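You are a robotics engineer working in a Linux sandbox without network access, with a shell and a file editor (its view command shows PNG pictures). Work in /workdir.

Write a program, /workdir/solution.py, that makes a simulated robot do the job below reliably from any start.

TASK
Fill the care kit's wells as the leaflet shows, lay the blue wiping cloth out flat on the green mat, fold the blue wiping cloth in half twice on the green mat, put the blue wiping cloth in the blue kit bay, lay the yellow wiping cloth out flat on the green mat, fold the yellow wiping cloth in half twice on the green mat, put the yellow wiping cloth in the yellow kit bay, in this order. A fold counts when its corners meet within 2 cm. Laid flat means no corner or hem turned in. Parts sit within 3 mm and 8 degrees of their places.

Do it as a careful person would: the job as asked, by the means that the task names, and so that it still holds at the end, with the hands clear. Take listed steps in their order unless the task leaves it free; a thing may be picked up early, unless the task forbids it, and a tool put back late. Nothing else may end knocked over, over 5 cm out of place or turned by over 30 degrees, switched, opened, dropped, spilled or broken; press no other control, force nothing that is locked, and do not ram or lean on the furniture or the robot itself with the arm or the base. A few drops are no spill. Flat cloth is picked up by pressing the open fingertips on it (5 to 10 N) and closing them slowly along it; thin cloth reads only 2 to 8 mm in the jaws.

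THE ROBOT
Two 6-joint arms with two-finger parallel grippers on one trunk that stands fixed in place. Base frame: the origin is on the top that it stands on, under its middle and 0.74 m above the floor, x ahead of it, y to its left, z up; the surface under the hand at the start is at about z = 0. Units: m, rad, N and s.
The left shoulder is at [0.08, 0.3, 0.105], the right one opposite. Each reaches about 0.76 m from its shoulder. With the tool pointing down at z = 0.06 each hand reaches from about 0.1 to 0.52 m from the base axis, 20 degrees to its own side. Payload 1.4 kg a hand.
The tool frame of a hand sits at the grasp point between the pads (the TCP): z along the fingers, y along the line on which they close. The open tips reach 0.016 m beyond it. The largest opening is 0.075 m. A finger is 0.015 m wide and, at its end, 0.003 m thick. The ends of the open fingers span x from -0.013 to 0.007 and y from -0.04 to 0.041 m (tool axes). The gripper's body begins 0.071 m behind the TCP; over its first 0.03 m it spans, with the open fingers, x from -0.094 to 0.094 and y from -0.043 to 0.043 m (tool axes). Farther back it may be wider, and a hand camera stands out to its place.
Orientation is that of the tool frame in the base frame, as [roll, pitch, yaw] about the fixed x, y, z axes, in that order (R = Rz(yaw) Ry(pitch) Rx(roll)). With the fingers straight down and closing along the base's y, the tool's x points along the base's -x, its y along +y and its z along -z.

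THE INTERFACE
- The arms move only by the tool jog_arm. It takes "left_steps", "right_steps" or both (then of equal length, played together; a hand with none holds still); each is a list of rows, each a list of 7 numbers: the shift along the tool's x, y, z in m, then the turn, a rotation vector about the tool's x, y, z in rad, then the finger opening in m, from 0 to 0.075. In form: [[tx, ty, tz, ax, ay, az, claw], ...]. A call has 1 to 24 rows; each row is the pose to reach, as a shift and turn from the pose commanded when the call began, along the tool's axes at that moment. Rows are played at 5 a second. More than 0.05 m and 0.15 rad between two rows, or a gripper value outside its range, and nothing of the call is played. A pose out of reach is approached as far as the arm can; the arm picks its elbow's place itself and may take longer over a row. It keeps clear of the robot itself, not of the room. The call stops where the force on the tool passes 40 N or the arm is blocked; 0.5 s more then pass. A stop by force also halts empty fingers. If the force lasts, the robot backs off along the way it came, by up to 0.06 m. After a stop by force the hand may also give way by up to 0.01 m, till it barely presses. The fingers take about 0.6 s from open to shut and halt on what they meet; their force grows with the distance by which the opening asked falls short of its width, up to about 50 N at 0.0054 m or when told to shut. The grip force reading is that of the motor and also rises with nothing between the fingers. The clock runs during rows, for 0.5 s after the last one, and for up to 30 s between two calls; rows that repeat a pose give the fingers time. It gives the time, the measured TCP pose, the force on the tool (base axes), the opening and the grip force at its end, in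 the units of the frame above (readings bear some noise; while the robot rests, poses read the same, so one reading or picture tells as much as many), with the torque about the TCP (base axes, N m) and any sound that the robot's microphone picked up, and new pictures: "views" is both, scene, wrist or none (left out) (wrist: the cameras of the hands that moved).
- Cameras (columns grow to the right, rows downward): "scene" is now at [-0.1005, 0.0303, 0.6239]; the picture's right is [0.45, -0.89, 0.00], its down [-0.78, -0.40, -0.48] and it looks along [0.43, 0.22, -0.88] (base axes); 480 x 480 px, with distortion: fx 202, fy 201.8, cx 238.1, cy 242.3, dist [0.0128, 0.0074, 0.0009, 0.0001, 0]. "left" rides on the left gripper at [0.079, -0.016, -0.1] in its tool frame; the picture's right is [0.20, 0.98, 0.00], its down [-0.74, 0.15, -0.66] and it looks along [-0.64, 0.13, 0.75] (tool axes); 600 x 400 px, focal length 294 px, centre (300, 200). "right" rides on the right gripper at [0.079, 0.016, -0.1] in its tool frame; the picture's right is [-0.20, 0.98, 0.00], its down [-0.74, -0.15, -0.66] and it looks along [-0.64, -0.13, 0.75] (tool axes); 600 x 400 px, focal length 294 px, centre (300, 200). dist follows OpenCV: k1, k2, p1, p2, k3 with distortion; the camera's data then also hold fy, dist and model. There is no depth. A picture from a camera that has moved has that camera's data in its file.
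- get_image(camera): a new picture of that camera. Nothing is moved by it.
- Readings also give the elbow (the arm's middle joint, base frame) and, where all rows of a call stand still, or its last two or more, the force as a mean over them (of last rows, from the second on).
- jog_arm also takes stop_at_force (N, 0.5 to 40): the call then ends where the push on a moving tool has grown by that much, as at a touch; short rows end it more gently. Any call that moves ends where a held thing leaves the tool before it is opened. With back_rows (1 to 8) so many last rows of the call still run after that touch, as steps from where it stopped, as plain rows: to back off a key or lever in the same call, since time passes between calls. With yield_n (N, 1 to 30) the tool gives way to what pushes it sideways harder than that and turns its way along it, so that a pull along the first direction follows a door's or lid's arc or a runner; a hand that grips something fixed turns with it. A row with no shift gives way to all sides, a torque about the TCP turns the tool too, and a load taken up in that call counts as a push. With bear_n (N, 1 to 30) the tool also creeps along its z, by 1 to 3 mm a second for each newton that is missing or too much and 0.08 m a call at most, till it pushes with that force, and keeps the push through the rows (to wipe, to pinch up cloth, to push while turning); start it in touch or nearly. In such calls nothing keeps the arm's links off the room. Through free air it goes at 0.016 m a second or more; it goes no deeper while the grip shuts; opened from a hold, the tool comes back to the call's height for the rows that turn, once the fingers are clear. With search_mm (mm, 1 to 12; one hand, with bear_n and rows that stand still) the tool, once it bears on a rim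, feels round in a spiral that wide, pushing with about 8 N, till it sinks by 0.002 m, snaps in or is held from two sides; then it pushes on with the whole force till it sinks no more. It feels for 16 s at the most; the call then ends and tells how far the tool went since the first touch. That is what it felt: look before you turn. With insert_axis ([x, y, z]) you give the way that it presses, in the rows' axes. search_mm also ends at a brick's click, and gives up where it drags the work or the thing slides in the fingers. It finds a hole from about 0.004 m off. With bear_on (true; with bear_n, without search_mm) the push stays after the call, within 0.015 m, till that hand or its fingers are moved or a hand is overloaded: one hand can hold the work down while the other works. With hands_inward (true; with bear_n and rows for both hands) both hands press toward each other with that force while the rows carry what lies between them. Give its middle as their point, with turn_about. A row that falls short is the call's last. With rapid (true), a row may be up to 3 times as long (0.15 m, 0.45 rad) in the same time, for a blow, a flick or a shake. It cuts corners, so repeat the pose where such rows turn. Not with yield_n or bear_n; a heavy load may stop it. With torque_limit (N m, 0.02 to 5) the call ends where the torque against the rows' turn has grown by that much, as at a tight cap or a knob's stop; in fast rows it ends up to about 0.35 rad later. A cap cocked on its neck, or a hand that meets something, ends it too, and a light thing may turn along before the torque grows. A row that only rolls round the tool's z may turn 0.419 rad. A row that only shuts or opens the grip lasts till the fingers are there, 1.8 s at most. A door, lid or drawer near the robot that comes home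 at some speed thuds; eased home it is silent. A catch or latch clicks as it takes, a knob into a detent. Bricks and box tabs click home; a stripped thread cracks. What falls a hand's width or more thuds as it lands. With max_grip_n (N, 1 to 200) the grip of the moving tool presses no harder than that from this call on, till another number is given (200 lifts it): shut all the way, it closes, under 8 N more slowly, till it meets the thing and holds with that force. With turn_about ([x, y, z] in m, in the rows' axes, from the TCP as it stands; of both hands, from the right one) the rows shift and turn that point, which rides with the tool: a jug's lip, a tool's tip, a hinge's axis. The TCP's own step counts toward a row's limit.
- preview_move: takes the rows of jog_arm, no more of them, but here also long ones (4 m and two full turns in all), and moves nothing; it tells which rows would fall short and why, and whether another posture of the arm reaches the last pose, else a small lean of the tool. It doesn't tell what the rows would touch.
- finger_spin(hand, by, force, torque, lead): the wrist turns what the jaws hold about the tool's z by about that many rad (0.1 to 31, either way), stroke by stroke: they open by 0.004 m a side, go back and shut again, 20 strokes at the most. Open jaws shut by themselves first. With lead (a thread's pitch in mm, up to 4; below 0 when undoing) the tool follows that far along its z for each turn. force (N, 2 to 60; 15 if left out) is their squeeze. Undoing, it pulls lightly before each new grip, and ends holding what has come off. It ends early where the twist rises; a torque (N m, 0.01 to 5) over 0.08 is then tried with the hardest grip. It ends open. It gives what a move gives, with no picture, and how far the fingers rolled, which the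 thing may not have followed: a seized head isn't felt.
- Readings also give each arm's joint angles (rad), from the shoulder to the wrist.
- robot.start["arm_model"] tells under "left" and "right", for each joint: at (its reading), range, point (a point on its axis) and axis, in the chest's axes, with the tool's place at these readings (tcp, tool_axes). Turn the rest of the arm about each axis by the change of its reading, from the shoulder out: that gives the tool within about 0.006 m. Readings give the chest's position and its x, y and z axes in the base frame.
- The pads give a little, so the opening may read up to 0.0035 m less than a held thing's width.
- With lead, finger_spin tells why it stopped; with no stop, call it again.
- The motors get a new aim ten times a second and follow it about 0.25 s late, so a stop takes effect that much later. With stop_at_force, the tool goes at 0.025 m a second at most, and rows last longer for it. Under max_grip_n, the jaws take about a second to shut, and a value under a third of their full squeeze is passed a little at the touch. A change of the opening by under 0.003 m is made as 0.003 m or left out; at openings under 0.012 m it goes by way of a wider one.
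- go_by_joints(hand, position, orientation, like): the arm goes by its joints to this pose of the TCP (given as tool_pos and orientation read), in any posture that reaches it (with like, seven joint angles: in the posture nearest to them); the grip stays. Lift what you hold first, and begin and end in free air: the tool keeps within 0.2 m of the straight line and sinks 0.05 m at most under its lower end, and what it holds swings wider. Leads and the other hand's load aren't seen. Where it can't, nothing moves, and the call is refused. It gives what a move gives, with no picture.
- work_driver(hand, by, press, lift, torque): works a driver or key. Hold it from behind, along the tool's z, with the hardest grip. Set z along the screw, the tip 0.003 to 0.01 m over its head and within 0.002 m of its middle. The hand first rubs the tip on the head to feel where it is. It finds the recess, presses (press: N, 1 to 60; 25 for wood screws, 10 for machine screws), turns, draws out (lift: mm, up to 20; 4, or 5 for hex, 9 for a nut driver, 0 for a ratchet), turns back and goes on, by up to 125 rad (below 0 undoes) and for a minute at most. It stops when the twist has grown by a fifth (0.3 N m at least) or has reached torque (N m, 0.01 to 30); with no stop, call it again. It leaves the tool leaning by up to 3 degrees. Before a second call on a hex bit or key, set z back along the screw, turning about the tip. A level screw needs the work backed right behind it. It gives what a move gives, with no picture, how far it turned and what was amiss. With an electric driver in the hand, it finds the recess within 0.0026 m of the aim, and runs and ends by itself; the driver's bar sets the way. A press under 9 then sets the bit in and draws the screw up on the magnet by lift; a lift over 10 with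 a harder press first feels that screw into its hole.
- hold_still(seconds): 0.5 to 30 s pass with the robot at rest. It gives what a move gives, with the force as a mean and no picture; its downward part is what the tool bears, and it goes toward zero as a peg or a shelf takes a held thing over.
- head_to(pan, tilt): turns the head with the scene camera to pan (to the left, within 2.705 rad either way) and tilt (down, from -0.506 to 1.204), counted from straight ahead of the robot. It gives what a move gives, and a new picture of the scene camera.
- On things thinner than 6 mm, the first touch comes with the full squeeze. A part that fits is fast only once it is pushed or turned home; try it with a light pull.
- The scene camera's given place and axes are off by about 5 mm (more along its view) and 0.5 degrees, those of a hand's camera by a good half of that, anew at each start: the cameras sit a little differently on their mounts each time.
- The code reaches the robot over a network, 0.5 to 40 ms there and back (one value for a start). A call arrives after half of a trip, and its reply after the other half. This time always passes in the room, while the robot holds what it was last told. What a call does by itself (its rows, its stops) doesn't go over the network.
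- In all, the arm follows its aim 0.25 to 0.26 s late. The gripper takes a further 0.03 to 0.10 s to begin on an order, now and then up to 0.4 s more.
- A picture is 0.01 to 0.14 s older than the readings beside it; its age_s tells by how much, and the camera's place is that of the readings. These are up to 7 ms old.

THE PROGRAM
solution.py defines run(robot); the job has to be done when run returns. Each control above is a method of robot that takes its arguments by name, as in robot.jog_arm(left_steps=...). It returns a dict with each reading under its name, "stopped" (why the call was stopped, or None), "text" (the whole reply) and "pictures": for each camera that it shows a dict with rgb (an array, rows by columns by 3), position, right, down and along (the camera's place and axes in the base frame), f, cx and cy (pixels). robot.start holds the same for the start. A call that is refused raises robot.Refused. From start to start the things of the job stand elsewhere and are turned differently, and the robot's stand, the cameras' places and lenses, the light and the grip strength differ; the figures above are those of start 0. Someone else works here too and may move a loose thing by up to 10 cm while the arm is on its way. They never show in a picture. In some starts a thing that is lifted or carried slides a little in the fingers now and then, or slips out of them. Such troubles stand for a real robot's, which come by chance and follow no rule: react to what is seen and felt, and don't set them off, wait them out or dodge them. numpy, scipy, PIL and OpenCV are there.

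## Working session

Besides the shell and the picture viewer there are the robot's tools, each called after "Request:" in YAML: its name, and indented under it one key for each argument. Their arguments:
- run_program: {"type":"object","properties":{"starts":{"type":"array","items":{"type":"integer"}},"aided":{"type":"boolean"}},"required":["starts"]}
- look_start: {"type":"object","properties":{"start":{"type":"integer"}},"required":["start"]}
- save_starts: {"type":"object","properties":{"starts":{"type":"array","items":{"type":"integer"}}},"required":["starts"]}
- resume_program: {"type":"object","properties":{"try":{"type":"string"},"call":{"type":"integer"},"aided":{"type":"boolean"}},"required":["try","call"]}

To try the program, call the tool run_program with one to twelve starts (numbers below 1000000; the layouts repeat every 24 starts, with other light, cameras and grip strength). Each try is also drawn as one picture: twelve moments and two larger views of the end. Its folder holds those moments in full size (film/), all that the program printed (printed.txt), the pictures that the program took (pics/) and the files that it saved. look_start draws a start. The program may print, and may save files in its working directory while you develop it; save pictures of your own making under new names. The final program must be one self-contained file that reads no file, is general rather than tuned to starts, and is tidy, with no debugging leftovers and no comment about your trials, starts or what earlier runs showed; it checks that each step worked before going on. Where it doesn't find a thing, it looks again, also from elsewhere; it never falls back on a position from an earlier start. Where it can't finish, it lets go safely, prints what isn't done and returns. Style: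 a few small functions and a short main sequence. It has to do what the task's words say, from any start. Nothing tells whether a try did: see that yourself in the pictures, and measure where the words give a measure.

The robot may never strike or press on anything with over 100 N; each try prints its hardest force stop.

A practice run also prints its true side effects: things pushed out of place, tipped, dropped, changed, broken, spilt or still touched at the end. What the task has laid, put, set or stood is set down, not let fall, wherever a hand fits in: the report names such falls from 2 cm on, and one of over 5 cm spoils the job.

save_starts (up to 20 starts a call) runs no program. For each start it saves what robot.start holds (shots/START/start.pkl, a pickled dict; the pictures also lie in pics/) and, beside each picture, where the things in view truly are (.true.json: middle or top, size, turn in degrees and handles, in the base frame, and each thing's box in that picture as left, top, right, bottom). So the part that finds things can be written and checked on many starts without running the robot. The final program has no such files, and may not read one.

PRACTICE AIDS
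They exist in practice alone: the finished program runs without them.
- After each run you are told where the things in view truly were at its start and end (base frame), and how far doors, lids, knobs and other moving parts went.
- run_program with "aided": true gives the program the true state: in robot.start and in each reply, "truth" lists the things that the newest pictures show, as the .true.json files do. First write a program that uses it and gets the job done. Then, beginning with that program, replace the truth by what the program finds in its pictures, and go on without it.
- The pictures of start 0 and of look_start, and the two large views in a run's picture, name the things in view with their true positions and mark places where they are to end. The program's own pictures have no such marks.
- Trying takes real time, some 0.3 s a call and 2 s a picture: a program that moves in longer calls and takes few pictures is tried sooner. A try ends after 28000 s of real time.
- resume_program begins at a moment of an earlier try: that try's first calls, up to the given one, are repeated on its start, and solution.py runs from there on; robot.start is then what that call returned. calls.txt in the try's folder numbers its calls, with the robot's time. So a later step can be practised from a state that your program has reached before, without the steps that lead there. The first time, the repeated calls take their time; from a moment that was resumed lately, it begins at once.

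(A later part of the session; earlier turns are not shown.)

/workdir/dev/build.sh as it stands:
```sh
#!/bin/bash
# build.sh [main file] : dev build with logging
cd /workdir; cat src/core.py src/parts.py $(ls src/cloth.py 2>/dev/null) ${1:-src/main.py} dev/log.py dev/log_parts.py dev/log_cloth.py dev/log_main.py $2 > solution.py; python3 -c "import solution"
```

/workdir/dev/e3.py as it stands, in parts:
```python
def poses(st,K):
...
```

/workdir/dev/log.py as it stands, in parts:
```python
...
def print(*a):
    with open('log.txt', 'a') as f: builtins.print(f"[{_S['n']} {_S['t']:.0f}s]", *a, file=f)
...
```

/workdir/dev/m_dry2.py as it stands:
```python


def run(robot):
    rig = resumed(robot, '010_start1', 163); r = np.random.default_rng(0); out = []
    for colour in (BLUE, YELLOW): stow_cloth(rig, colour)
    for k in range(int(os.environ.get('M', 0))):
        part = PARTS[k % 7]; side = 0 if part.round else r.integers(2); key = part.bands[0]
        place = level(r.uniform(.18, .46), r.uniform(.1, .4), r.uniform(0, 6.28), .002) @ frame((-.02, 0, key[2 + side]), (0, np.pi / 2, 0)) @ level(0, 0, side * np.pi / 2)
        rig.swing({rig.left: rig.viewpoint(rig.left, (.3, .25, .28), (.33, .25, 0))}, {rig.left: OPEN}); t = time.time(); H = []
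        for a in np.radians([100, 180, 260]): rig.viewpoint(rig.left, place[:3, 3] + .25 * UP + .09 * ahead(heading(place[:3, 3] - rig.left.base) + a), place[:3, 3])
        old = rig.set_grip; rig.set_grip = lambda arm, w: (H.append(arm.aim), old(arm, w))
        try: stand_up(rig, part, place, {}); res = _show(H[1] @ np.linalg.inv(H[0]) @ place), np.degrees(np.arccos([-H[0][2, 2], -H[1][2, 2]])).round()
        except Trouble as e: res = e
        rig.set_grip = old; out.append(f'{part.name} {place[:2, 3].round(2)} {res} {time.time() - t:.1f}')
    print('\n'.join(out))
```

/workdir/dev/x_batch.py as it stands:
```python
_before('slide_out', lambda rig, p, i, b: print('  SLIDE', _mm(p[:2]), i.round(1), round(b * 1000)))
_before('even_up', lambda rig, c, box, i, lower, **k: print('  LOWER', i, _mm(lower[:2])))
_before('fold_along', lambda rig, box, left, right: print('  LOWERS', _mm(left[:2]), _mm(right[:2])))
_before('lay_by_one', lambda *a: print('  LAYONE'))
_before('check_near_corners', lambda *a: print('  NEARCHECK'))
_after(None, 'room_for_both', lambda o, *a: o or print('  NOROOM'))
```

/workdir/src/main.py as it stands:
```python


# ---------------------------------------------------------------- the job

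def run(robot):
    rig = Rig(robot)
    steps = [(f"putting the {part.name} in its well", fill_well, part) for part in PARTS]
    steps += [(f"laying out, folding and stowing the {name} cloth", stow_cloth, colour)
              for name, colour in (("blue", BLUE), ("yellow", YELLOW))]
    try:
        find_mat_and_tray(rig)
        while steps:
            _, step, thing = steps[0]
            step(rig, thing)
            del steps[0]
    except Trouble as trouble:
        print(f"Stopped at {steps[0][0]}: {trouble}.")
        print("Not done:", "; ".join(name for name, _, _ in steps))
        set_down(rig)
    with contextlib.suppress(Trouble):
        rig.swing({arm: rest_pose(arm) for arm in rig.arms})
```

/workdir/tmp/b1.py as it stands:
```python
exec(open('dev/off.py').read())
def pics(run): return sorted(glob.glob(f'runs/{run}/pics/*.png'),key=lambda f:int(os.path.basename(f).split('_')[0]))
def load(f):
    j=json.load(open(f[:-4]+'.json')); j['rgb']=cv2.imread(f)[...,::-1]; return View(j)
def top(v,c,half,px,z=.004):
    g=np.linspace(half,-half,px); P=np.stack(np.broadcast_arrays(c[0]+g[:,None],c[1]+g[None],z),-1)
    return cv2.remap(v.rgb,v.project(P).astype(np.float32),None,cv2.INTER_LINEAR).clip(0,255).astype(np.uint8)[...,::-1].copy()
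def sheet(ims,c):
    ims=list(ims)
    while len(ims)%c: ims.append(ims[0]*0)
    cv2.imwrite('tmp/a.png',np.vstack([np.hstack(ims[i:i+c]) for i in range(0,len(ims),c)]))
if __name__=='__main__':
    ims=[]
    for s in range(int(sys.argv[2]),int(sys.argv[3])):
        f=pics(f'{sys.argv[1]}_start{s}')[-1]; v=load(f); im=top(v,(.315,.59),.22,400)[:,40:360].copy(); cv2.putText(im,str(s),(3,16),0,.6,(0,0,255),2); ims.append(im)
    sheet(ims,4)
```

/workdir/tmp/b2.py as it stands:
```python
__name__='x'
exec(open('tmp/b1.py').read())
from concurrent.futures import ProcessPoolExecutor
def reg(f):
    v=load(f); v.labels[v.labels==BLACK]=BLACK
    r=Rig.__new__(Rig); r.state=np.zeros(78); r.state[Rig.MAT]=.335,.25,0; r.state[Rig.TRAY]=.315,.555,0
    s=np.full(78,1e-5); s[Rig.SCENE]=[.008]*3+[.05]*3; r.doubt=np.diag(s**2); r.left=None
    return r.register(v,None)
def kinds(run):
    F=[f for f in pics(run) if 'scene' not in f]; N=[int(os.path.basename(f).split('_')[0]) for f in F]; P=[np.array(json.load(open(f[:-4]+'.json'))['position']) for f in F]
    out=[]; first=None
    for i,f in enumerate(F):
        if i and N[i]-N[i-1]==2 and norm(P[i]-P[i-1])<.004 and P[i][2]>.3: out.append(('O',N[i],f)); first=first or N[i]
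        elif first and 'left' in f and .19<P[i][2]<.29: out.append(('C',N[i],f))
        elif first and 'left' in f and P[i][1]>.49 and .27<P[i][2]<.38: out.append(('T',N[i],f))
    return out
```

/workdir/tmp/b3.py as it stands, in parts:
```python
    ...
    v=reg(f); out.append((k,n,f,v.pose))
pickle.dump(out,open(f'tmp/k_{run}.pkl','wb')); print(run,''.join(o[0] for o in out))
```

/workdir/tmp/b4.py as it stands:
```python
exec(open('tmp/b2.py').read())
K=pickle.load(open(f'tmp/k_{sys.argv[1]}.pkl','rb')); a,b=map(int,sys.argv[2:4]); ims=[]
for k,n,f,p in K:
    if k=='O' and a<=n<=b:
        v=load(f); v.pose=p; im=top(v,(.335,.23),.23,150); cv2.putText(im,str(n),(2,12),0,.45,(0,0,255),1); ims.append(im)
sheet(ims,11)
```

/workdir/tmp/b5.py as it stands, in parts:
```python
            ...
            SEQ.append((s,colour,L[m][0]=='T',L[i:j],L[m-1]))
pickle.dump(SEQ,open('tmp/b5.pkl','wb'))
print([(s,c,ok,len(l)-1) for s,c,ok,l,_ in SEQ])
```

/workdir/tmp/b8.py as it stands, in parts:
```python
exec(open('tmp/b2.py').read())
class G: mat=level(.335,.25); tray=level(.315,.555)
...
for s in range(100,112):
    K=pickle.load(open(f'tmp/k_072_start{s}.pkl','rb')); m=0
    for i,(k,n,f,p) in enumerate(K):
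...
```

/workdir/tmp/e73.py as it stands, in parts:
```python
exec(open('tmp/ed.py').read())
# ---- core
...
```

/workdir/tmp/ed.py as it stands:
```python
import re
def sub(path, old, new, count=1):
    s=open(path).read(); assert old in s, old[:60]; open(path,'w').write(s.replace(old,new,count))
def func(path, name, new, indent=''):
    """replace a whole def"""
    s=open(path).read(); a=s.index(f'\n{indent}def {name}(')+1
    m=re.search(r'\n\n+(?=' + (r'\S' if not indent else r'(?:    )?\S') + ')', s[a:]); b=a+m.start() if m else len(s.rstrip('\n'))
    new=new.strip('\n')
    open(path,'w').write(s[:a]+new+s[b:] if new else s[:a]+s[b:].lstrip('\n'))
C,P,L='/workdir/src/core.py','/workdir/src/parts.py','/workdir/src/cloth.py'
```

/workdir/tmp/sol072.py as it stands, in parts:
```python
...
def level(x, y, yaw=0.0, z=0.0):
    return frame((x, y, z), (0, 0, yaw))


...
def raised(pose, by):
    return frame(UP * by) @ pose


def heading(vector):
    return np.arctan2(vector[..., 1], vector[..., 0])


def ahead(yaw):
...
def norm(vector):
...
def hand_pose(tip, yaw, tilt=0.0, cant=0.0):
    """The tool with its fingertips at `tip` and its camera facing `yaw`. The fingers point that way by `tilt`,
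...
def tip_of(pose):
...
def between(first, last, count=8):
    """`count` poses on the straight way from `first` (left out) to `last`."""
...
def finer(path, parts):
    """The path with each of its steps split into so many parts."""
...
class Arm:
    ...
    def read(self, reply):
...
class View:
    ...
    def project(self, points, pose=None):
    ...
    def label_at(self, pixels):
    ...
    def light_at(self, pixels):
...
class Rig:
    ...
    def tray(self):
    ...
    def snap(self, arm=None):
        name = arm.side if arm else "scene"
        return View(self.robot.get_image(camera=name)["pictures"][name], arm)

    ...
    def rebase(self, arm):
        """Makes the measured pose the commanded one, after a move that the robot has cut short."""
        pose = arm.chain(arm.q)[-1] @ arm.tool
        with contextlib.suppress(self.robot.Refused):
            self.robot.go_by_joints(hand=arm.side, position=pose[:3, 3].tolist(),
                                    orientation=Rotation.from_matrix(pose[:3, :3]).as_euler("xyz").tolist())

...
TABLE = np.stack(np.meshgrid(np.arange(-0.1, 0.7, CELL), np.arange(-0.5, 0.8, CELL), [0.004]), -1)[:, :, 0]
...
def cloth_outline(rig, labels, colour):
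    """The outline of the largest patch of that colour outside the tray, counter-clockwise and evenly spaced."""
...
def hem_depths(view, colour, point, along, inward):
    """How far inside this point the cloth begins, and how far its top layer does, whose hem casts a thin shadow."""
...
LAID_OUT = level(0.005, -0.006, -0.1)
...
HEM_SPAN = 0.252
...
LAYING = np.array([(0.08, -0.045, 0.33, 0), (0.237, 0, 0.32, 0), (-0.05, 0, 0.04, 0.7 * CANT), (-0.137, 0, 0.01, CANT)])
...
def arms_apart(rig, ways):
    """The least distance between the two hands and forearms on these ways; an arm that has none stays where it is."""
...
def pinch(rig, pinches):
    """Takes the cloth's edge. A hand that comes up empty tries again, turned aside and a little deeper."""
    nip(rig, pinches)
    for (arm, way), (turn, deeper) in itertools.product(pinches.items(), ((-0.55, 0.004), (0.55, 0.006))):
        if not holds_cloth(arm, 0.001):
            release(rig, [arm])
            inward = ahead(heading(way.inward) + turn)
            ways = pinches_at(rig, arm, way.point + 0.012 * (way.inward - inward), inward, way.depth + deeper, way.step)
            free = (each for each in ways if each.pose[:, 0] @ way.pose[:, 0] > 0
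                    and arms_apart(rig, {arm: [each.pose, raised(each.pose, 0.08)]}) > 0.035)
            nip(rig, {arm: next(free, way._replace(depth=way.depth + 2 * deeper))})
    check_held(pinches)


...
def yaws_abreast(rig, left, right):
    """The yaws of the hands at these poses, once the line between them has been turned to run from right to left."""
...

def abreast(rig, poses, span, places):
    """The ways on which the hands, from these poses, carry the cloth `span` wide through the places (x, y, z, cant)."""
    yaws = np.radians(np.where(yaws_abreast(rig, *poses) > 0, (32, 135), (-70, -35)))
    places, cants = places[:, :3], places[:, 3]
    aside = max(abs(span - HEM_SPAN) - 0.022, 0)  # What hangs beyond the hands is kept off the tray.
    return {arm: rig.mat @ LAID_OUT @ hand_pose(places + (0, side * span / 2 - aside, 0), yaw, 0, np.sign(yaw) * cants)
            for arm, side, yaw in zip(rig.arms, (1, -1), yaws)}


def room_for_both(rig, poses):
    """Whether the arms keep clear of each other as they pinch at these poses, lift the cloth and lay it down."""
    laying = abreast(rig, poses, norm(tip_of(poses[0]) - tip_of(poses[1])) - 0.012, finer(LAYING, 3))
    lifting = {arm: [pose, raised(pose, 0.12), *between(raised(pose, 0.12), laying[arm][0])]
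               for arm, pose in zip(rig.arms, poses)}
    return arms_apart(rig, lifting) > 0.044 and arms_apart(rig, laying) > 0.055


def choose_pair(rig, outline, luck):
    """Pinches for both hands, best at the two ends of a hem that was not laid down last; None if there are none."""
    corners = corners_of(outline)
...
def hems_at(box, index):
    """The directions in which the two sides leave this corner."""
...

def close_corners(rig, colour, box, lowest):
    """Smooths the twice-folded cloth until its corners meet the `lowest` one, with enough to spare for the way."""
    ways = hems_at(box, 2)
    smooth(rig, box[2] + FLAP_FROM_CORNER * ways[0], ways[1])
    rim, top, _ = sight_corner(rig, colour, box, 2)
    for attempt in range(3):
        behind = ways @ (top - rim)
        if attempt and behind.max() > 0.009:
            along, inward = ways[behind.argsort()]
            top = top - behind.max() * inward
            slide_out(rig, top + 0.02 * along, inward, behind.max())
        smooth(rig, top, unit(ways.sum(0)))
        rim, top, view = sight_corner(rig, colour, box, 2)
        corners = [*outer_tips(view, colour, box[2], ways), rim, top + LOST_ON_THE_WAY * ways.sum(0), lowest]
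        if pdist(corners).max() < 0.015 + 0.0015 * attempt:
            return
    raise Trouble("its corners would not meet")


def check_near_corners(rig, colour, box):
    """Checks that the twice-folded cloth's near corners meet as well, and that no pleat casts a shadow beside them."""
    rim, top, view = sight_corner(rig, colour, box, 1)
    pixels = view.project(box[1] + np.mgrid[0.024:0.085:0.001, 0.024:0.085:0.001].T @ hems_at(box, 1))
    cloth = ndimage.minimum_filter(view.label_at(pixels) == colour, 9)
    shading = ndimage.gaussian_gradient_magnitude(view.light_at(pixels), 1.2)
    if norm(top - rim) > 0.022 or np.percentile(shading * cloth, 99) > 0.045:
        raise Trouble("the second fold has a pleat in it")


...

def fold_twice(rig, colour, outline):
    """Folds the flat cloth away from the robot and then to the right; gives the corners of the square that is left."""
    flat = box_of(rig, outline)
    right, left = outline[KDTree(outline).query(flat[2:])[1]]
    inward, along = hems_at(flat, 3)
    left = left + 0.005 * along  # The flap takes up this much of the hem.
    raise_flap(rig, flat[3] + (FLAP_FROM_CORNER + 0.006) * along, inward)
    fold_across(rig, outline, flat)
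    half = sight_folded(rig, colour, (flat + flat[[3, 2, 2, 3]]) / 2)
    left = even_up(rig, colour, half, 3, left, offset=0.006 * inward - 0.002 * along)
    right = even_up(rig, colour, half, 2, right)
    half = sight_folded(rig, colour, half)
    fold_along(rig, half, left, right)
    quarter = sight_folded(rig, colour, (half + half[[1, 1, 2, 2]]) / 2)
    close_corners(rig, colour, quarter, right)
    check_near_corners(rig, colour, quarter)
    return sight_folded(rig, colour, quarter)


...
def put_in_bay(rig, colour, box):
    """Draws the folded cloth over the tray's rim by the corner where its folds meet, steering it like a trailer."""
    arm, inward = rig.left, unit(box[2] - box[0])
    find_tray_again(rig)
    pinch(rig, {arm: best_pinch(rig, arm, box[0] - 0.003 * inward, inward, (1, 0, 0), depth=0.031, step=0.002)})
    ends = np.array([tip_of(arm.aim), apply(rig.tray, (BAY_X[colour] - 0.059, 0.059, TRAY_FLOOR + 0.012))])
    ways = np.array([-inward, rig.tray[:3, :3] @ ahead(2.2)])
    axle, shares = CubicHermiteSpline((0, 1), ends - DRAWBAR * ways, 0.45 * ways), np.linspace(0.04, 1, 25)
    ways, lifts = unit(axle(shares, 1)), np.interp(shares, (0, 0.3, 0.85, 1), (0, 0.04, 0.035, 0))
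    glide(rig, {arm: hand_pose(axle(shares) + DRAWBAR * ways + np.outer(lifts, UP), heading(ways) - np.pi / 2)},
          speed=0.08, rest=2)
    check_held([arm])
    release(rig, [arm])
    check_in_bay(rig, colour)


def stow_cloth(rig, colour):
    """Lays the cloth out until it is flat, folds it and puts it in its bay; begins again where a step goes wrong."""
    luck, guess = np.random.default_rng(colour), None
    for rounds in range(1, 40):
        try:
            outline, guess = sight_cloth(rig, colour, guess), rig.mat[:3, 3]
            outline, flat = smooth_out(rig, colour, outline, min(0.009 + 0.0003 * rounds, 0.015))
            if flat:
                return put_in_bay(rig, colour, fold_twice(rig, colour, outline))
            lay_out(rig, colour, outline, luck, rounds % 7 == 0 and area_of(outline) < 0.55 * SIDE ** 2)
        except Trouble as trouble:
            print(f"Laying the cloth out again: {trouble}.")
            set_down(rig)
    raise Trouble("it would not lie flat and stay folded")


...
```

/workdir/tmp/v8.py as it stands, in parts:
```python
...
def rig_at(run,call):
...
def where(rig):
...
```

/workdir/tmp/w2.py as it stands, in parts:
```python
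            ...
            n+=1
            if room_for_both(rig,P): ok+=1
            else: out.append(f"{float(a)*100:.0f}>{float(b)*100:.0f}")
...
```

```bash
cd /workdir; cat > tmp/b11.py <<'EOF'
import pickle,numpy as np
O=pickle.load(open('tmp/v5.pkl','rb')); norm=lambda v:np.linalg.norm(v,axis=-1)
def dia(P,k=2): P=np.array(P)[:,:k]; return norm(P[:,None]-P).max()*1000
s=''
for o in O:
    if o['m']==0: s=o['run'][1:3]+o['run'][9:]
    s+=f"  z{o['P'][:,2].max()*1e3:2.0f} g{dia(o['P']):2.0f}"
    if o['last'] and (o['m']>1 or o['ok']): print(s,'|',o['bay'])
EOF
python3 tmp/b11.py | column -c 200; cat > tmp/b12.py <<'EOF'
exec(open('tmp/b2.py').read())
SEQ=pickle.load(open('tmp/b5.pkl','rb')); ims=[]
class G: mat=level(.335,.25); tray=level(.315,.555)
for s,c,ok,l,_ in SEQ:
    if l[-1][1]-l[-2][1]>3: continue
    v=load(l[0][2]); v.pose=l[0][3]; o=cloth_outline(G,v.label_at(v.project(TABLE)),c)
    box=np.c_[cv2.boxPoints(cv2.minAreaRect(np.float32(o[:,:2]))),o[:4,2]]; box=box[np.argsort((heading(box-box.mean(0))-np.pi/2)%(2*np.pi))]
    k,n,f,p=l[-1]; view=load(f); view.pose=p; corner,ways=box[1],hems_at(box,1)
    D=np.array([hem_depths(view,c,corner+.018*a,a,i) for i,a in (ways,ways[::-1])])*1000
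    pixels = view.project(box[1] + np.mgrid[0.024:0.085:0.001, 0.024:0.085:0.001].T @ ways)
    cloth = ndimage.minimum_filter(view.label_at(pixels) == c, 9); sh=np.percentile(ndimage.gaussian_gradient_magnitude(view.light_at(pixels), 1.2)*cloth,99)
    print(s,n,ok,(D[:,1]-D[:,0]).round(),round(sh,3),end=' | ')
    if not ok or sh>.035:
        im=top(view,box[1]+.04*ways.sum(0),.08,260); cv2.putText(im,f'{s}@{n} {ok} {sh:.3f}',(2,14),0,.5,(0,0,255),1); ims.append(im)
sheet(ims,5)
EOF
python3 tmp/b12.py
```

```text
100 511 True [ 0. 13.] 0.017 | 100 854 True [ 0. 17.] 0.027 | 101 744 True [10.  0.] 0.018 | 102 709 True [ 6. 10.] 0.018 | 102 1058 True [9. 0.] 0.018 | 103 836 True [0. 0.] 0.016 | 103 1164 False [0. 6.] 0.072 | 103 1713 True [9. 4.] 0.016 | 104 1205 True [0. 0.] 0.024 | 104 1672 False [22.  0.] 0.061 | 104 2043 True [12.  9.] 0.057 | 105 460 True [0. 0.] 0.014 | 106 673 True [ 0. 10.] 0.016 | 106 1021 True [ 0. 10.] 0.013 | 107 1024 False [ 0. 30.] 0.067 | 107 1742 True [8. 9.] 0.02 | 107 2311 True [11.  8.] 0.021 | 108 598 True [0. 7.] 0.015 | 108 877 True [ 0. 12.] 0.014 | 109 652 True [0. 0.] 0.027 | 109 926 True [6. 7.] 0.016 | 110 1363 True [ 0. 16.] 0.015 | 111 574 True [0. 0.] 0.017 | 111 828 False [5. 4.] 0.253 | 111 1133 False [ 0. 11.] 0.256 | 111 1425 True [14.  0.] 0.016 | bash: column: command not found
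Exception ignored on flushing sys.stdout:
BrokenPipeError: [Errno 32] Broken pipe
```

View /workdir/tmp/a.png

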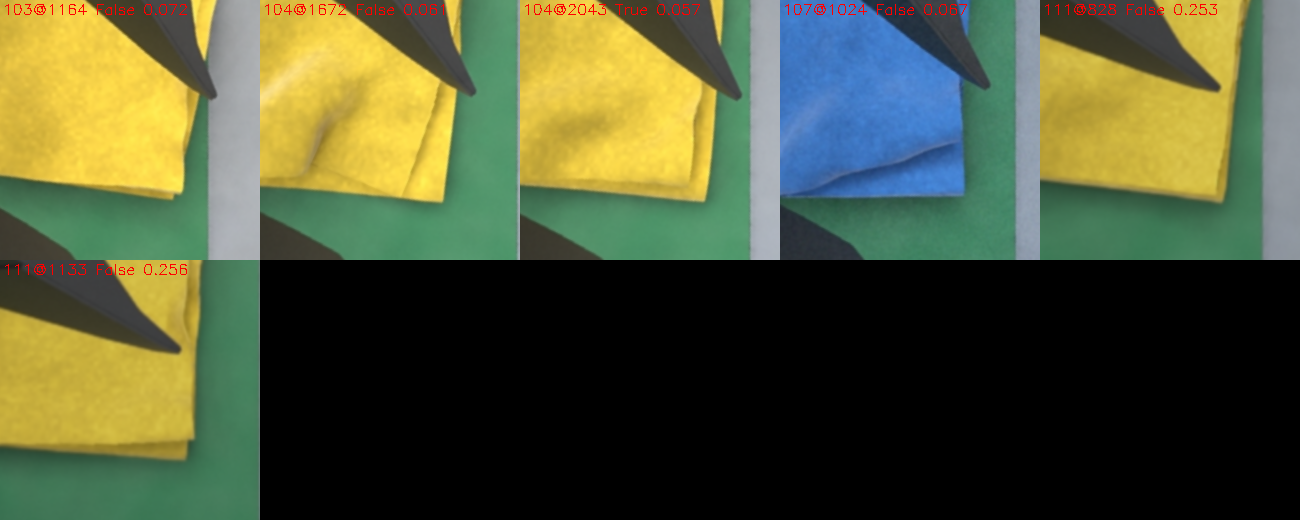

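```bash
cd /workdir; python3 tmp/b11.py | paste - - | expand -t 75; sed -e 's/cloth = ndimage.minimum_filter(view.label_at(pixels) == c, 9)/light=view.light_at(pixels); cloth = ndimage.minimum_filter((view.label_at(pixels) == c)\&(light>np.percentile(light,75)-0.55), 9)/' tmp/b12.py > tmp/b13.py; python3 tmp/b13.py; python3 tmp/b4.py 072_start103 0 9999
```

```text
7037  z10 g25  z 9 g26  z10 g19 | ['28', '29']                             7037  z17 g 9  z14 g11 | ['7', '13']
7038  z23 g17  z20 g17 | ['11', '13']                                      7039  z14 g22  z15 g22 | ['22', '23']
7039  z17 g15  z17 g16 | ['15', '18']                                      7046  z12 g21  z10 g20  z11 g15 | ['11', '13']
7046  z11 g17  z10 g17  z10 g18  z 8 g21 | None                            7046  z24 g 9  z16 g12 | ['17', '17']
7047  z19 g26  z15 g20  z15 g10 | ['13', '14']                             7047  z14 g16  z12 g16  z12 g16  z11 g16 | None
7048  z22 g10  z16 g 9 | ['10', '16']                                      7048  z11 g 9  z 8 g10  z 8 g10 | None
7048  z21 g17  z17 g13 | ['13', '19']                                      7049  z24 g29  z20 g26  z18 g18 | ['16', '23']
7049  z20 g20  z14 g19  z14 g19 | None                                     7049  z13 g 6  z12 g 6 | ['6', '11']
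7050  z14 g20  z11 g14 | ['16', '27']                                      7050  z26 g23  z22 g10 | ['25', '31']
7051  z20 g24  z20 g17  z19 g16 | ['12', '21']                             7051  z13 g11  z10 g11  z10 g11 | None
7051  z20 g17  z18 g18  z17 g17  z15 g14 | ['27', '30']                    7052  z15 g16  z14 g15  z14 g11 | ['20', '21']
7052  z13 g 9  z 9 g 9 | ['11', '12']                                      7053  z30 g24  z26 g19  z21 g14  z12 g16 | None
7053  z11 g13  z12 g15 | ['18', '18']                                      7054  z15 g17  z10 g16 | ['14', '15']
7054  z21 g31  z24 g23  z19 g29  z18 g31 | None                            7054  z18 g21  z19 g15 | ['21', '26']
7156  z25 g 9  z20 g 9  z20 g 9 | ['6', '15']                              7156  z11 g20  z 9 g21  z 8 g22  z 9 g22 | None
7156  z 9 g18  z 8 g18  z 8 g17  z 9 g18 | ['14', '14']                    7157  z 9 g 6  z 7 g 7 | ['3', '6']
7157  z11 g 7  z 9 g 8 | ['4', '15']                                       7158  z17 g19  z14 g20  z12 g21 | ['25', '25']
7158  z 9 g11  z 9 g11  z 9 g12 | ['5', '13']                              7159  z14 g13  z14 g13 | ['13', '13']
7159  z20 g32  z23 g20  z22 g14 | ['13', '20']                             7160  z 7 g21  z 6 g21  z 7 g21  z 7 g20 | None
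7160  z10 g12  z 8 g13  z 8 g13  z 8 g13 | ['10', '10']                    7160  z21 g12  z16 g 9  z15 g11 | None
7161  z13 g23  z10 g25  z 9 g16  z 9 g19 | None                            7161  z11 g16  z 9 g17  z 8 g19  z 8 g19 | None
7162  z20 g12  z16 g14 | ['13', '13']                                      7162  z12 g21  z12 g20  z12 g21  z12 g21 | None
7162  z17 g16  z18 g15  z15 g13 | ['12', '17']                             7163  z 6 g18  z 6 g20  z 6 g17  z 6 g19 | None
7164  z16 g17  z12 g17  z 8 g15  z11 g16 | None                            7164  z22 g22  z17 g20  z18 g13 | ['19', '20']
7164  z18 g12  z14 g13 | ['11', '14']                                      7165  z21 g17  z19 g15 | ['22', '24']
7165  z19 g27  z23 g16  z22 g16 | ['12', '23']                             7166  z 7 g13  z 5 g13 | ['12', '12']
7166  z17 g32  z16 g25  z18 g21  z18 g16 | None                            7166  z13 g11  z12 g12 | ['5', '16']
100 511 True [ 0. 13.] 0.017 | 100 854 True [ 0. 17.] 0.027 | 101 744 True [10.  0.] 0.018 | 102 709 True [ 6. 10.] 0.018 | 102 1058 True [9. 0.] 0.018 | 103 836 True [0. 0.] 0.016 | 103 1164 False [0. 6.] 0.016 | 103 1713 True [9. 4.] 0.016 | 104 1205 True [0. 0.] 0.023 | 104 1672 False [22.  0.] 0.036 | 104 2043 True [12.  9.] 0.026 | 105 460 True [0. 0.] 0.014 | 106 673 True [ 0. 10.] 0.014 | 106 1021 True [ 0. 10.] 0.013 | 107 1024 False [ 0. 30.] 0.025 | 107 1742 True [8. 9.] 0.02 | 107 2311 True [11.  8.] 0.021 | 108 598 True [0. 7.] 0.015 | 108 877 True [ 0. 12.] 0.014 | 109 652 True [0. 0.] 0.027 | 109 926 True [6. 7.] 0.016 | 110 1363 True [ 0. 16.] 0.015 | 111 574 True [0. 0.] 0.012 | 111 828 False [5. 4.] 0.015 | 111 1133 False [ 0. 11.] 0.013 | 111 1425 True [14.  0.] 0.015 | 
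```

View /workdir/tmp/a.png

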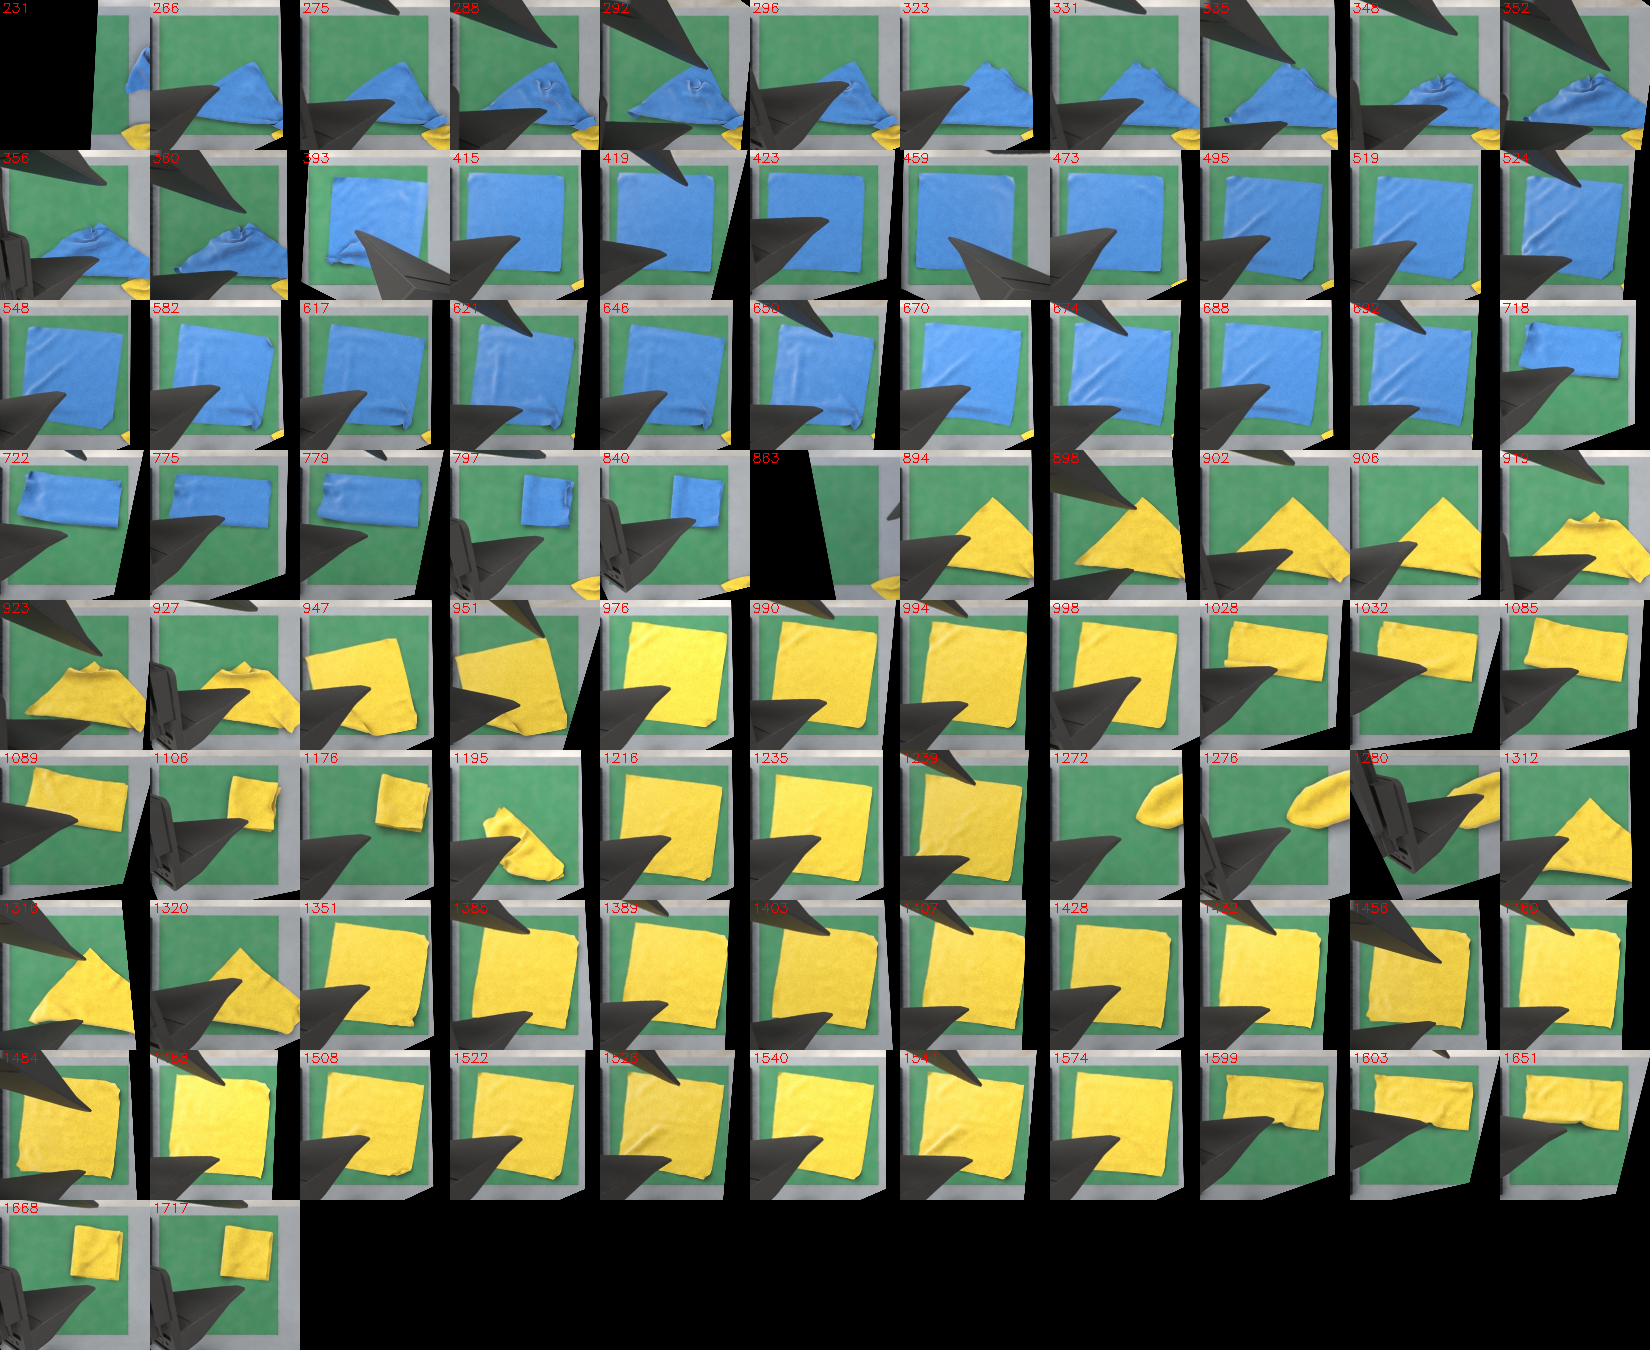

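```bash
cd /workdir; cat > tmp/b14.py <<'EOF'
exec(open('tmp/b2.py').read())
ims=[]
for s in range(100,112):
    run=f'072_start{s}'; C=[l.split() for l in open(f'runs/{run}/calls.txt') if l[0].isdigit()]; F=pics(run); G=[i for i,c in enumerate(C) if c[3]=='get_image']; F=F[-len(G):]
    K={f:p for k,n,f,p in pickle.load(open(f'tmp/k_{run}.pkl','rb'))}; last=-99
    for i,c in enumerate(C):
        if c[3]=='go_by_joints' and i-last>3:
            last=i; j=max(k for k,g in enumerate(G) if g<i and F[k] in K)
            print(s,i+1,' '.join(('P' if x[3]=='get_image' else 'G' if x[3]=='go_by_joints' else f'{float(x[1])-float(y[1]):.1f}') for y,x in zip(C[G[j]:i+1],C[G[j]+1:i+2]))[-150:])
            v=load(F[j]); v.pose=K[F[j]]; im=top(v,(.335,.2),.27,200); cv2.putText(im,f'{s}@{i+1}',(2,12),0,.45,(0,0,255),1); ims.append(im)
sheet(ims,7)
EOF
python3 tmp/b14.py; grep -c "cut a move" runs/071*/log.txt | tr '\n' ' '
```

```text
101 404 6.0 P 1.2 G 1.2
101 411 6.0 P 1.2 G 1.2 0.9 1.3 1.0 1.1 0.9 G 1.4
101 736 6.1 P 1.2 0.9 1.0 8.0 1.9 0.7 1.2 0.9 1.3 1.8 P 1.2 0.9 1.1 7.8 1.2 1.3 G 1.2
101 2387 1.2 0.9 0.9 8.6 1.4 1.1 0.9 1.4 0.9 1.1 0.9 1.6 0.9 5.2 P 1.2 P 6.8 P 1.2 0.9 0.9 12.2 1.2 1.5 1.0 1.4 1.0 P 1.2 0.9 0.9 8.3 1.1 1.9 0.9 1.3 1.6 G 1.2
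101 2952 4.9 P 1.1 0.9 1.0 7.9 1.5 1.5 2.6 0.7 2.1 4.4 1.1 0.9 1.3 1.2 0.9 1.9 0.8 1.1 0.9 1.1 G 0.7
107 440 5.0 P 1.1 1.0 0.9 3.1 1.4 1.1 0.9 1.6 1.9 1.1 0.9 0.9 17.2 1.4 1.2 0.9 1.3 0.9 G 1.1
107 544 3.5 1.1 0.9 1.2 1.3 1.3 0.9 1.2 1.3 5.2 P 1.2 0.9 0.9 G G
107 567 6.4 P 1.3 0.9 0.9 G G
109 245 5.1 G G
109 250 5.1 G G 1.1 0.9 0.8 G 0.7
110 463 5.7 P 1.1 1.0 0.9 7.1 1.6 1.8 2.8 2.1 4.6 1.7 G G
110 482 6.5 P 1.2 0.9 1.0 G G
111 1171 4.7 P 1.2 1.0 0.9 7.7 1.3 0.7 1.6 0.9 1.3 1.1 G 1.1
runs/071_start55/log.txt:0 runs/071_start56/log.txt:0 runs/071_start57/log.txt:0 runs/071_start58/log.txt:0 runs/071_start59/log.txt:0 runs/071_start60/log.txt:2 runs/071_start61/log.txt:0 runs/071_start62/log.txt:0 runs/071_start63/log.txt:1 runs/071_start64/log.txt:0 runs/071_start65/log.txt:0 runs/071_start66/log.txt:0 
```

View /workdir/tmp/a.png

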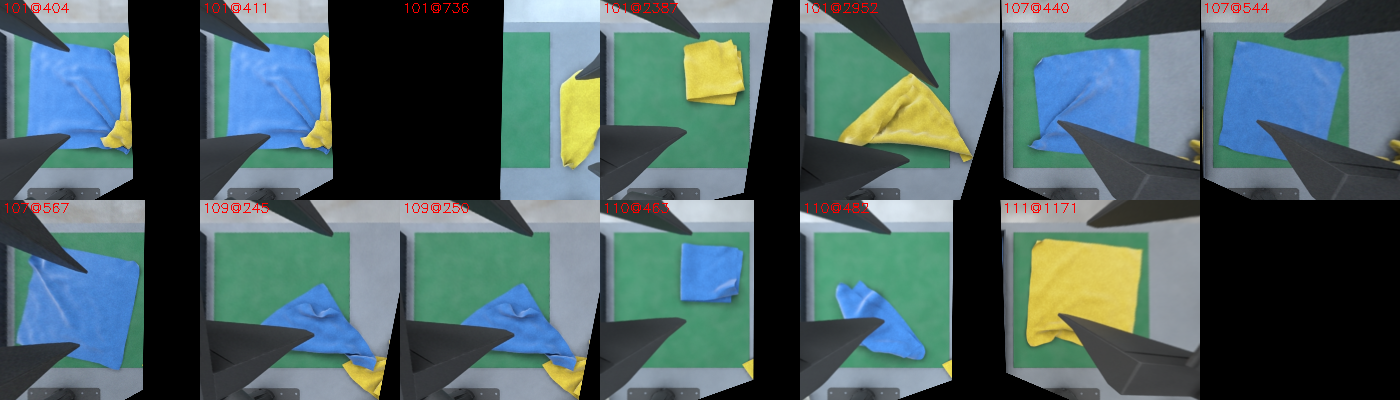

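```bash
cd /workdir; cat > tmp/w3.py <<'EOF'
__name__='x'
exec(open('tmp/v8.py').read())
import re
for f in sorted(glob.glob('runs/071_start*/log.txt')):
    L=open(f).read().split('\n'); run=f.split('/')[1]; out=[]
    for i,l in enumerate(L):
        if 'SIGHT' in l: a=re.search(r'area (\S+)',l).group(1)
        if 'PINCH' in l and 'right' in l and 'left' in l and 'FOLD1' not in L[i-1]:
            n=int(l[1:].split()[0]); rig=rig_at(run,n+4); P=[m.aim for m in rig.arms]; d=norm(tip_of(P[0])-tip_of(P[1]))
            j=next((k for k in range(i,len(L)) if 'SIGHT' in L[k]),None)
            if j is None: continue
            b=re.search(r'area (\S+)',L[j]).group(1)
            W=abreast(rig,P,d-.012,LAYING)
            lift=arms_apart(rig,{m:[p,raised(p,.12),*between(raised(p,.12),W[m][0])] for m,p in zip(rig.arms,P)})
            low=arms_apart(rig,{m:[p] for m,p in zip(rig.arms,P)}); mid=arms_apart(rig,{m:[raised(p,z) for z in (-.02,.04,.08)] for m,p in zip(rig.arms,P)})
            if min(lift,mid)<.058: out.append(f"{float(a)*100:.0f}>{float(b)*100:.0f}({lift*1e3:.0f},{low*1e3:.0f},{mid*1e3:.0f}){'CUT' if any('cut a' in x for x in L[i:j]) else ''}")
    print(run[9:],*out)
EOF
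python3 tmp/w3.py
```

```text
55
56 27>76(45,54,54)
57
58
59 47>57(47,109,106) 29>52(52,54,54)
60 26>35(54,54,54) 66>67(48,72,58)CUT 25>30(42,54,54) 23>35(49,51,51) 70>91(53,84,56)
61 27>75(47,62,62) 26>32(46,61,61) 32>42(51,80,80)
62 29>47(57,64,64) 26>40(49,65,65)
63 31>33(45,93,88) 27>20(44,46,36) 67>67(53,82,49)CUT 67>95(49,78,48)
64 28>36(57,64,64)
65
66 28>45(38,62,62)
```

```bash
cd /workdir; cat > tmp/e74.py <<'EOF'
exec(open('tmp/ed.py').read())
func(L,'abreast','''def abreast(rig, poses, span, places):
    """The ways on which the hands, from these poses, carry the cloth `span` wide through the places (x, y, z, cant).

    What hangs beyond the hands is kept off the tray, and a wide hold, which hangs less deep, is laid down sooner."""
    yaws = np.radians(np.where(yaws_abreast(rig, *poses) > 0, (32, 135), (-70, -35)))
    aside, cants = max(abs(span - HEM_SPAN) - 0.022, 0), places[:, 3]
    places = places[:, :3] + np.outer(cants > 0, (0.45 * aside * (span > HEM_SPAN), 0, 0))
    return {arm: rig.mat @ LAID_OUT @ hand_pose(places + (0, side * span / 2 - aside, 0), yaw, 0, np.sign(yaw) * cants)
            for arm, side, yaw in zip(rig.arms, (1, -1), yaws)}
''')
func(L,'room_for_both','''def room_for_both(rig, poses):
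    """Whether the arms can pinch at these poses, lift the cloth and lay it down, and keep clear of each other."""
    laying = abreast(rig, poses, norm(tip_of(poses[0]) - tip_of(poses[1])) - 0.012, finer(LAYING, 3))
    lifting = {arm: [pose, *between(pose, raised(pose, 0.12), 3), *between(raised(pose, 0.12), laying[arm][0])]
               for arm, pose in zip(rig.arms, poses)}
    try:
        return arms_apart(rig, lifting) > 0.05 and arms_apart(rig, laying) > 0.055
    except Trouble:
        return False
''')
sub(L,'raised(each.pose, 0.08)]}) > 0.035)','raised(each.pose, 0.08)]}) > 0.048)')
sub(L,'''def close_corners(rig, colour, box, lowest):''','''def close_corners(rig, colour, box, lowest, tolerance):''')
sub(L,'< 0.015 + 0.0015 * attempt','< tolerance + 0.001 * attempt')
sub(L,'def fold_twice(rig, colour, outline):','def fold_twice(rig, colour, outline, tolerance):')
sub(L,'close_corners(rig, colour, quarter, right)','close_corners(rig, colour, quarter, right, tolerance)')
sub(L,'''    cloth = ndimage.minimum_filter(view.label_at(pixels) == colour, 9)
    shading = ndimage.gaussian_gradient_magnitude(view.light_at(pixels), 1.2)
    if norm(top - rim) > 0.022 or np.percentile(shading * cloth, 99) > 0.045:
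''','''    light = view.light_at(pixels)
    bright = light > np.percentile(light, 75) - 0.6  # The dark fingers take on the cloth's colour.
    cloth = ndimage.minimum_filter(bright & (view.label_at(pixels) == colour), 9)
    if norm(top - rim) > 0.022 or np.percentile(ndimage.gaussian_gradient_magnitude(light, 1.2) * cloth, 99) > 0.04:
''')
sub(L,'''    ways = np.array([-inward, rig.tray[:3, :3] @ ahead(2.2)])
''','''    course = np.interp(arm.width, (0.002, 0.004), (2.32, 2.2))  # A thin hold turns the cloth less.
    ways = np.array([-inward, rig.tray[:3, :3] @ ahead(course)])
''')
sub(L,'''    for rounds in range(1, 40):
        try:
''','''    for rounds in range(1, 45):
        slack = min(0.00015 * rounds, 0.003)  # Handling leaves creases, so less can be asked as it goes on.
        try:
''')
sub(L,'min(0.009 + 0.0003 * rounds, 0.015))','0.009 + 2 * slack)')
sub(L,'fold_twice(rig, colour, outline))','fold_twice(rig, colour, outline, 0.0165 + slack))')
EOF
python3 tmp/e74.py; awk 'length>120 {print FILENAME": "FNR": "length}' src/*.py; sed -i 's/-0.55)/-0.6)/' tmp/b13.py; python3 tmp/b13.py | tr '|' '\n' | grep "False\|0.0[3-9]"
dev/build.sh dev/m_dry2.py dev/x_batch.py && N=073 M=0 FROM=0,1,2,3,4,5,6,7,8,f,N,N,Q,Q python3 dev/dry.py 040_start9 | cut -c1-170 | tail -3;  grep "Laying\|Trace\|NOROOM\|LAYONE\|release at" /tmp/073_start1/log.txt | cut -c1-100 | head -16; python3 tmp/w2.py | tail -13
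```

```text
 103 1164 False [0. 6.] 0.016 
 104 1672 False [22.  0.] 0.045 
 107 1024 False [ 0. 30.] 0.062 
 111 828 False [5. 4.] 0.015 
 111 1133 False [ 0. 11.] 0.013 
[514 458s] 
[514 458s] END real 10 cpu 11 pics 51

[194 36s]   release at [[239, 353, 10], [204, 4, 10]] aim [[239, 353, 10], [204, 4, 10]] [0.003, 0.0
[237 91s]   release at [[239, 353, 10], [204, 4, 10]] aim [[239, 353, 10], [204, 4, 10]] [0.003, 0.0
[276 149s]   release at [[477, 367, 12], [476, 100, 12]] aim [[477, 368, 12], [476, 100, 12]] [0.003
[335 225s]   release at [[430, 109, 16]] aim [[430, 109, 16]] [0.003]
[383 286s]   release at [[344, 610, 16]] aim [[344, 610, 16]] [0.003]
[411 326s]   release at [[485, 365, 12], [463, 89, 12]] aim [[485, 365, 12], [462, 89, 12]] [0.003, 
[460 389s]   release at [[421, 109, 16]] aim [[421, 109, 16]] [0.003]
[508 450s]   release at [[150, 611, 16]] aim [[150, 611, 16]] [0.003]
55 0.17
56 27>76 0.17
57 0.18
58 0.16
59 47>57 0.17
60 66>67 25>30 23>35 0.18
61 27>75 26>32 0.16
62 26>40 0.17
63 31>33 27>20 67>67 67>95 0.17
64 0.18
65 0.16
66 28>45 0.17
146 159
```

```bash
cd /workdir; cat src/core.py src/parts.py src/cloth.py src/main.py > solution.py; python3 -c "import solution"; cp -r src src_bak_073; cp solution.py tmp/sol073.py
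diff tmp/sol072.py solution.py; grep -n "open(\|truth\|pickle\|import os" solution.py
```

```text
1299c1299
<                     and arms_apart(rig, {arm: [each.pose, raised(each.pose, 0.08)]}) > 0.035)
---
>                     and arms_apart(rig, {arm: [each.pose, raised(each.pose, 0.08)]}) > 0.048)
1352c1352,1354
<     """The ways on which the hands, from these poses, carry the cloth `span` wide through the places (x, y, z, cant)."""
---
>     """The ways on which the hands, from these poses, carry the cloth `span` wide through the places (x, y, z, cant).
> 
>     What hangs beyond the hands is kept off the tray, and a wide hold, which hangs less deep, is laid down sooner."""
1354,1355c1356,1357
<     places, cants = places[:, :3], places[:, 3]
<     aside = max(abs(span - HEM_SPAN) - 0.022, 0)  # What hangs beyond the hands is kept off the tray.
---
>     aside, cants = max(abs(span - HEM_SPAN) - 0.022, 0), places[:, 3]
>     places = places[:, :3] + np.outer(cants > 0, (0.45 * aside * (span > HEM_SPAN), 0, 0))
1361c1363
<     """Whether the arms keep clear of each other as they pinch at these poses, lift the cloth and lay it down."""
---
>     """Whether the arms can pinch at these poses, lift the cloth and lay it down, and keep clear of each other."""
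1363c1365
<     lifting = {arm: [pose, raised(pose, 0.12), *between(raised(pose, 0.12), laying[arm][0])]
---
>     lifting = {arm: [pose, *between(pose, raised(pose, 0.12), 3), *between(raised(pose, 0.12), laying[arm][0])]
1365c1367,1370
<     return arms_apart(rig, lifting) > 0.044 and arms_apart(rig, laying) > 0.055
---
>     try:
>         return arms_apart(rig, lifting) > 0.05 and arms_apart(rig, laying) > 0.055
>     except Trouble:
>         return False
1548c1553
< def close_corners(rig, colour, box, lowest):
---
> def close_corners(rig, colour, box, lowest, tolerance):
1562c1567
<         if pdist(corners).max() < 0.015 + 0.0015 * attempt:
---
>         if pdist(corners).max() < tolerance + 0.001 * attempt:
1571,1573c1576,1579
<     cloth = ndimage.minimum_filter(view.label_at(pixels) == colour, 9)
<     shading = ndimage.gaussian_gradient_magnitude(view.light_at(pixels), 1.2)
<     if norm(top - rim) > 0.022 or np.percentile(shading * cloth, 99) > 0.045:
---
>     light = view.light_at(pixels)
>     bright = light > np.percentile(light, 75) - 0.6  # The dark fingers take on the cloth's colour.
>     cloth = ndimage.minimum_filter(bright & (view.label_at(pixels) == colour), 9)
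>     if norm(top - rim) > 0.022 or np.percentile(ndimage.gaussian_gradient_magnitude(light, 1.2) * cloth, 99) > 0.04:
1639c1645
< def fold_twice(rig, colour, outline):
---
> def fold_twice(rig, colour, outline, tolerance):
1653c1659
<     close_corners(rig, colour, quarter, right)
---
>     close_corners(rig, colour, quarter, right, tolerance)
1674c1680,1681
<     ways = np.array([-inward, rig.tray[:3, :3] @ ahead(2.2)])
---
>     course = np.interp(arm.width, (0.002, 0.004), (2.32, 2.2))  # A thin hold turns the cloth less.
>     ways = np.array([-inward, rig.tray[:3, :3] @ ahead(course)])
1687c1694,1695
<     for rounds in range(1, 40):
---
>     for rounds in range(1, 45):
>         slack = min(0.00015 * rounds, 0.003)  # Handling leaves creases, so less can be asked as it goes on.
1690c1698
<             outline, flat = smooth_out(rig, colour, outline, min(0.009 + 0.0003 * rounds, 0.015))
---
>             outline, flat = smooth_out(rig, colour, outline, 0.009 + 2 * slack)
1692c1700
<                 return put_in_bay(rig, colour, fold_twice(rig, colour, outline))
---
>                 return put_in_bay(rig, colour, fold_twice(rig, colour, outline, 0.0165 + slack))
```

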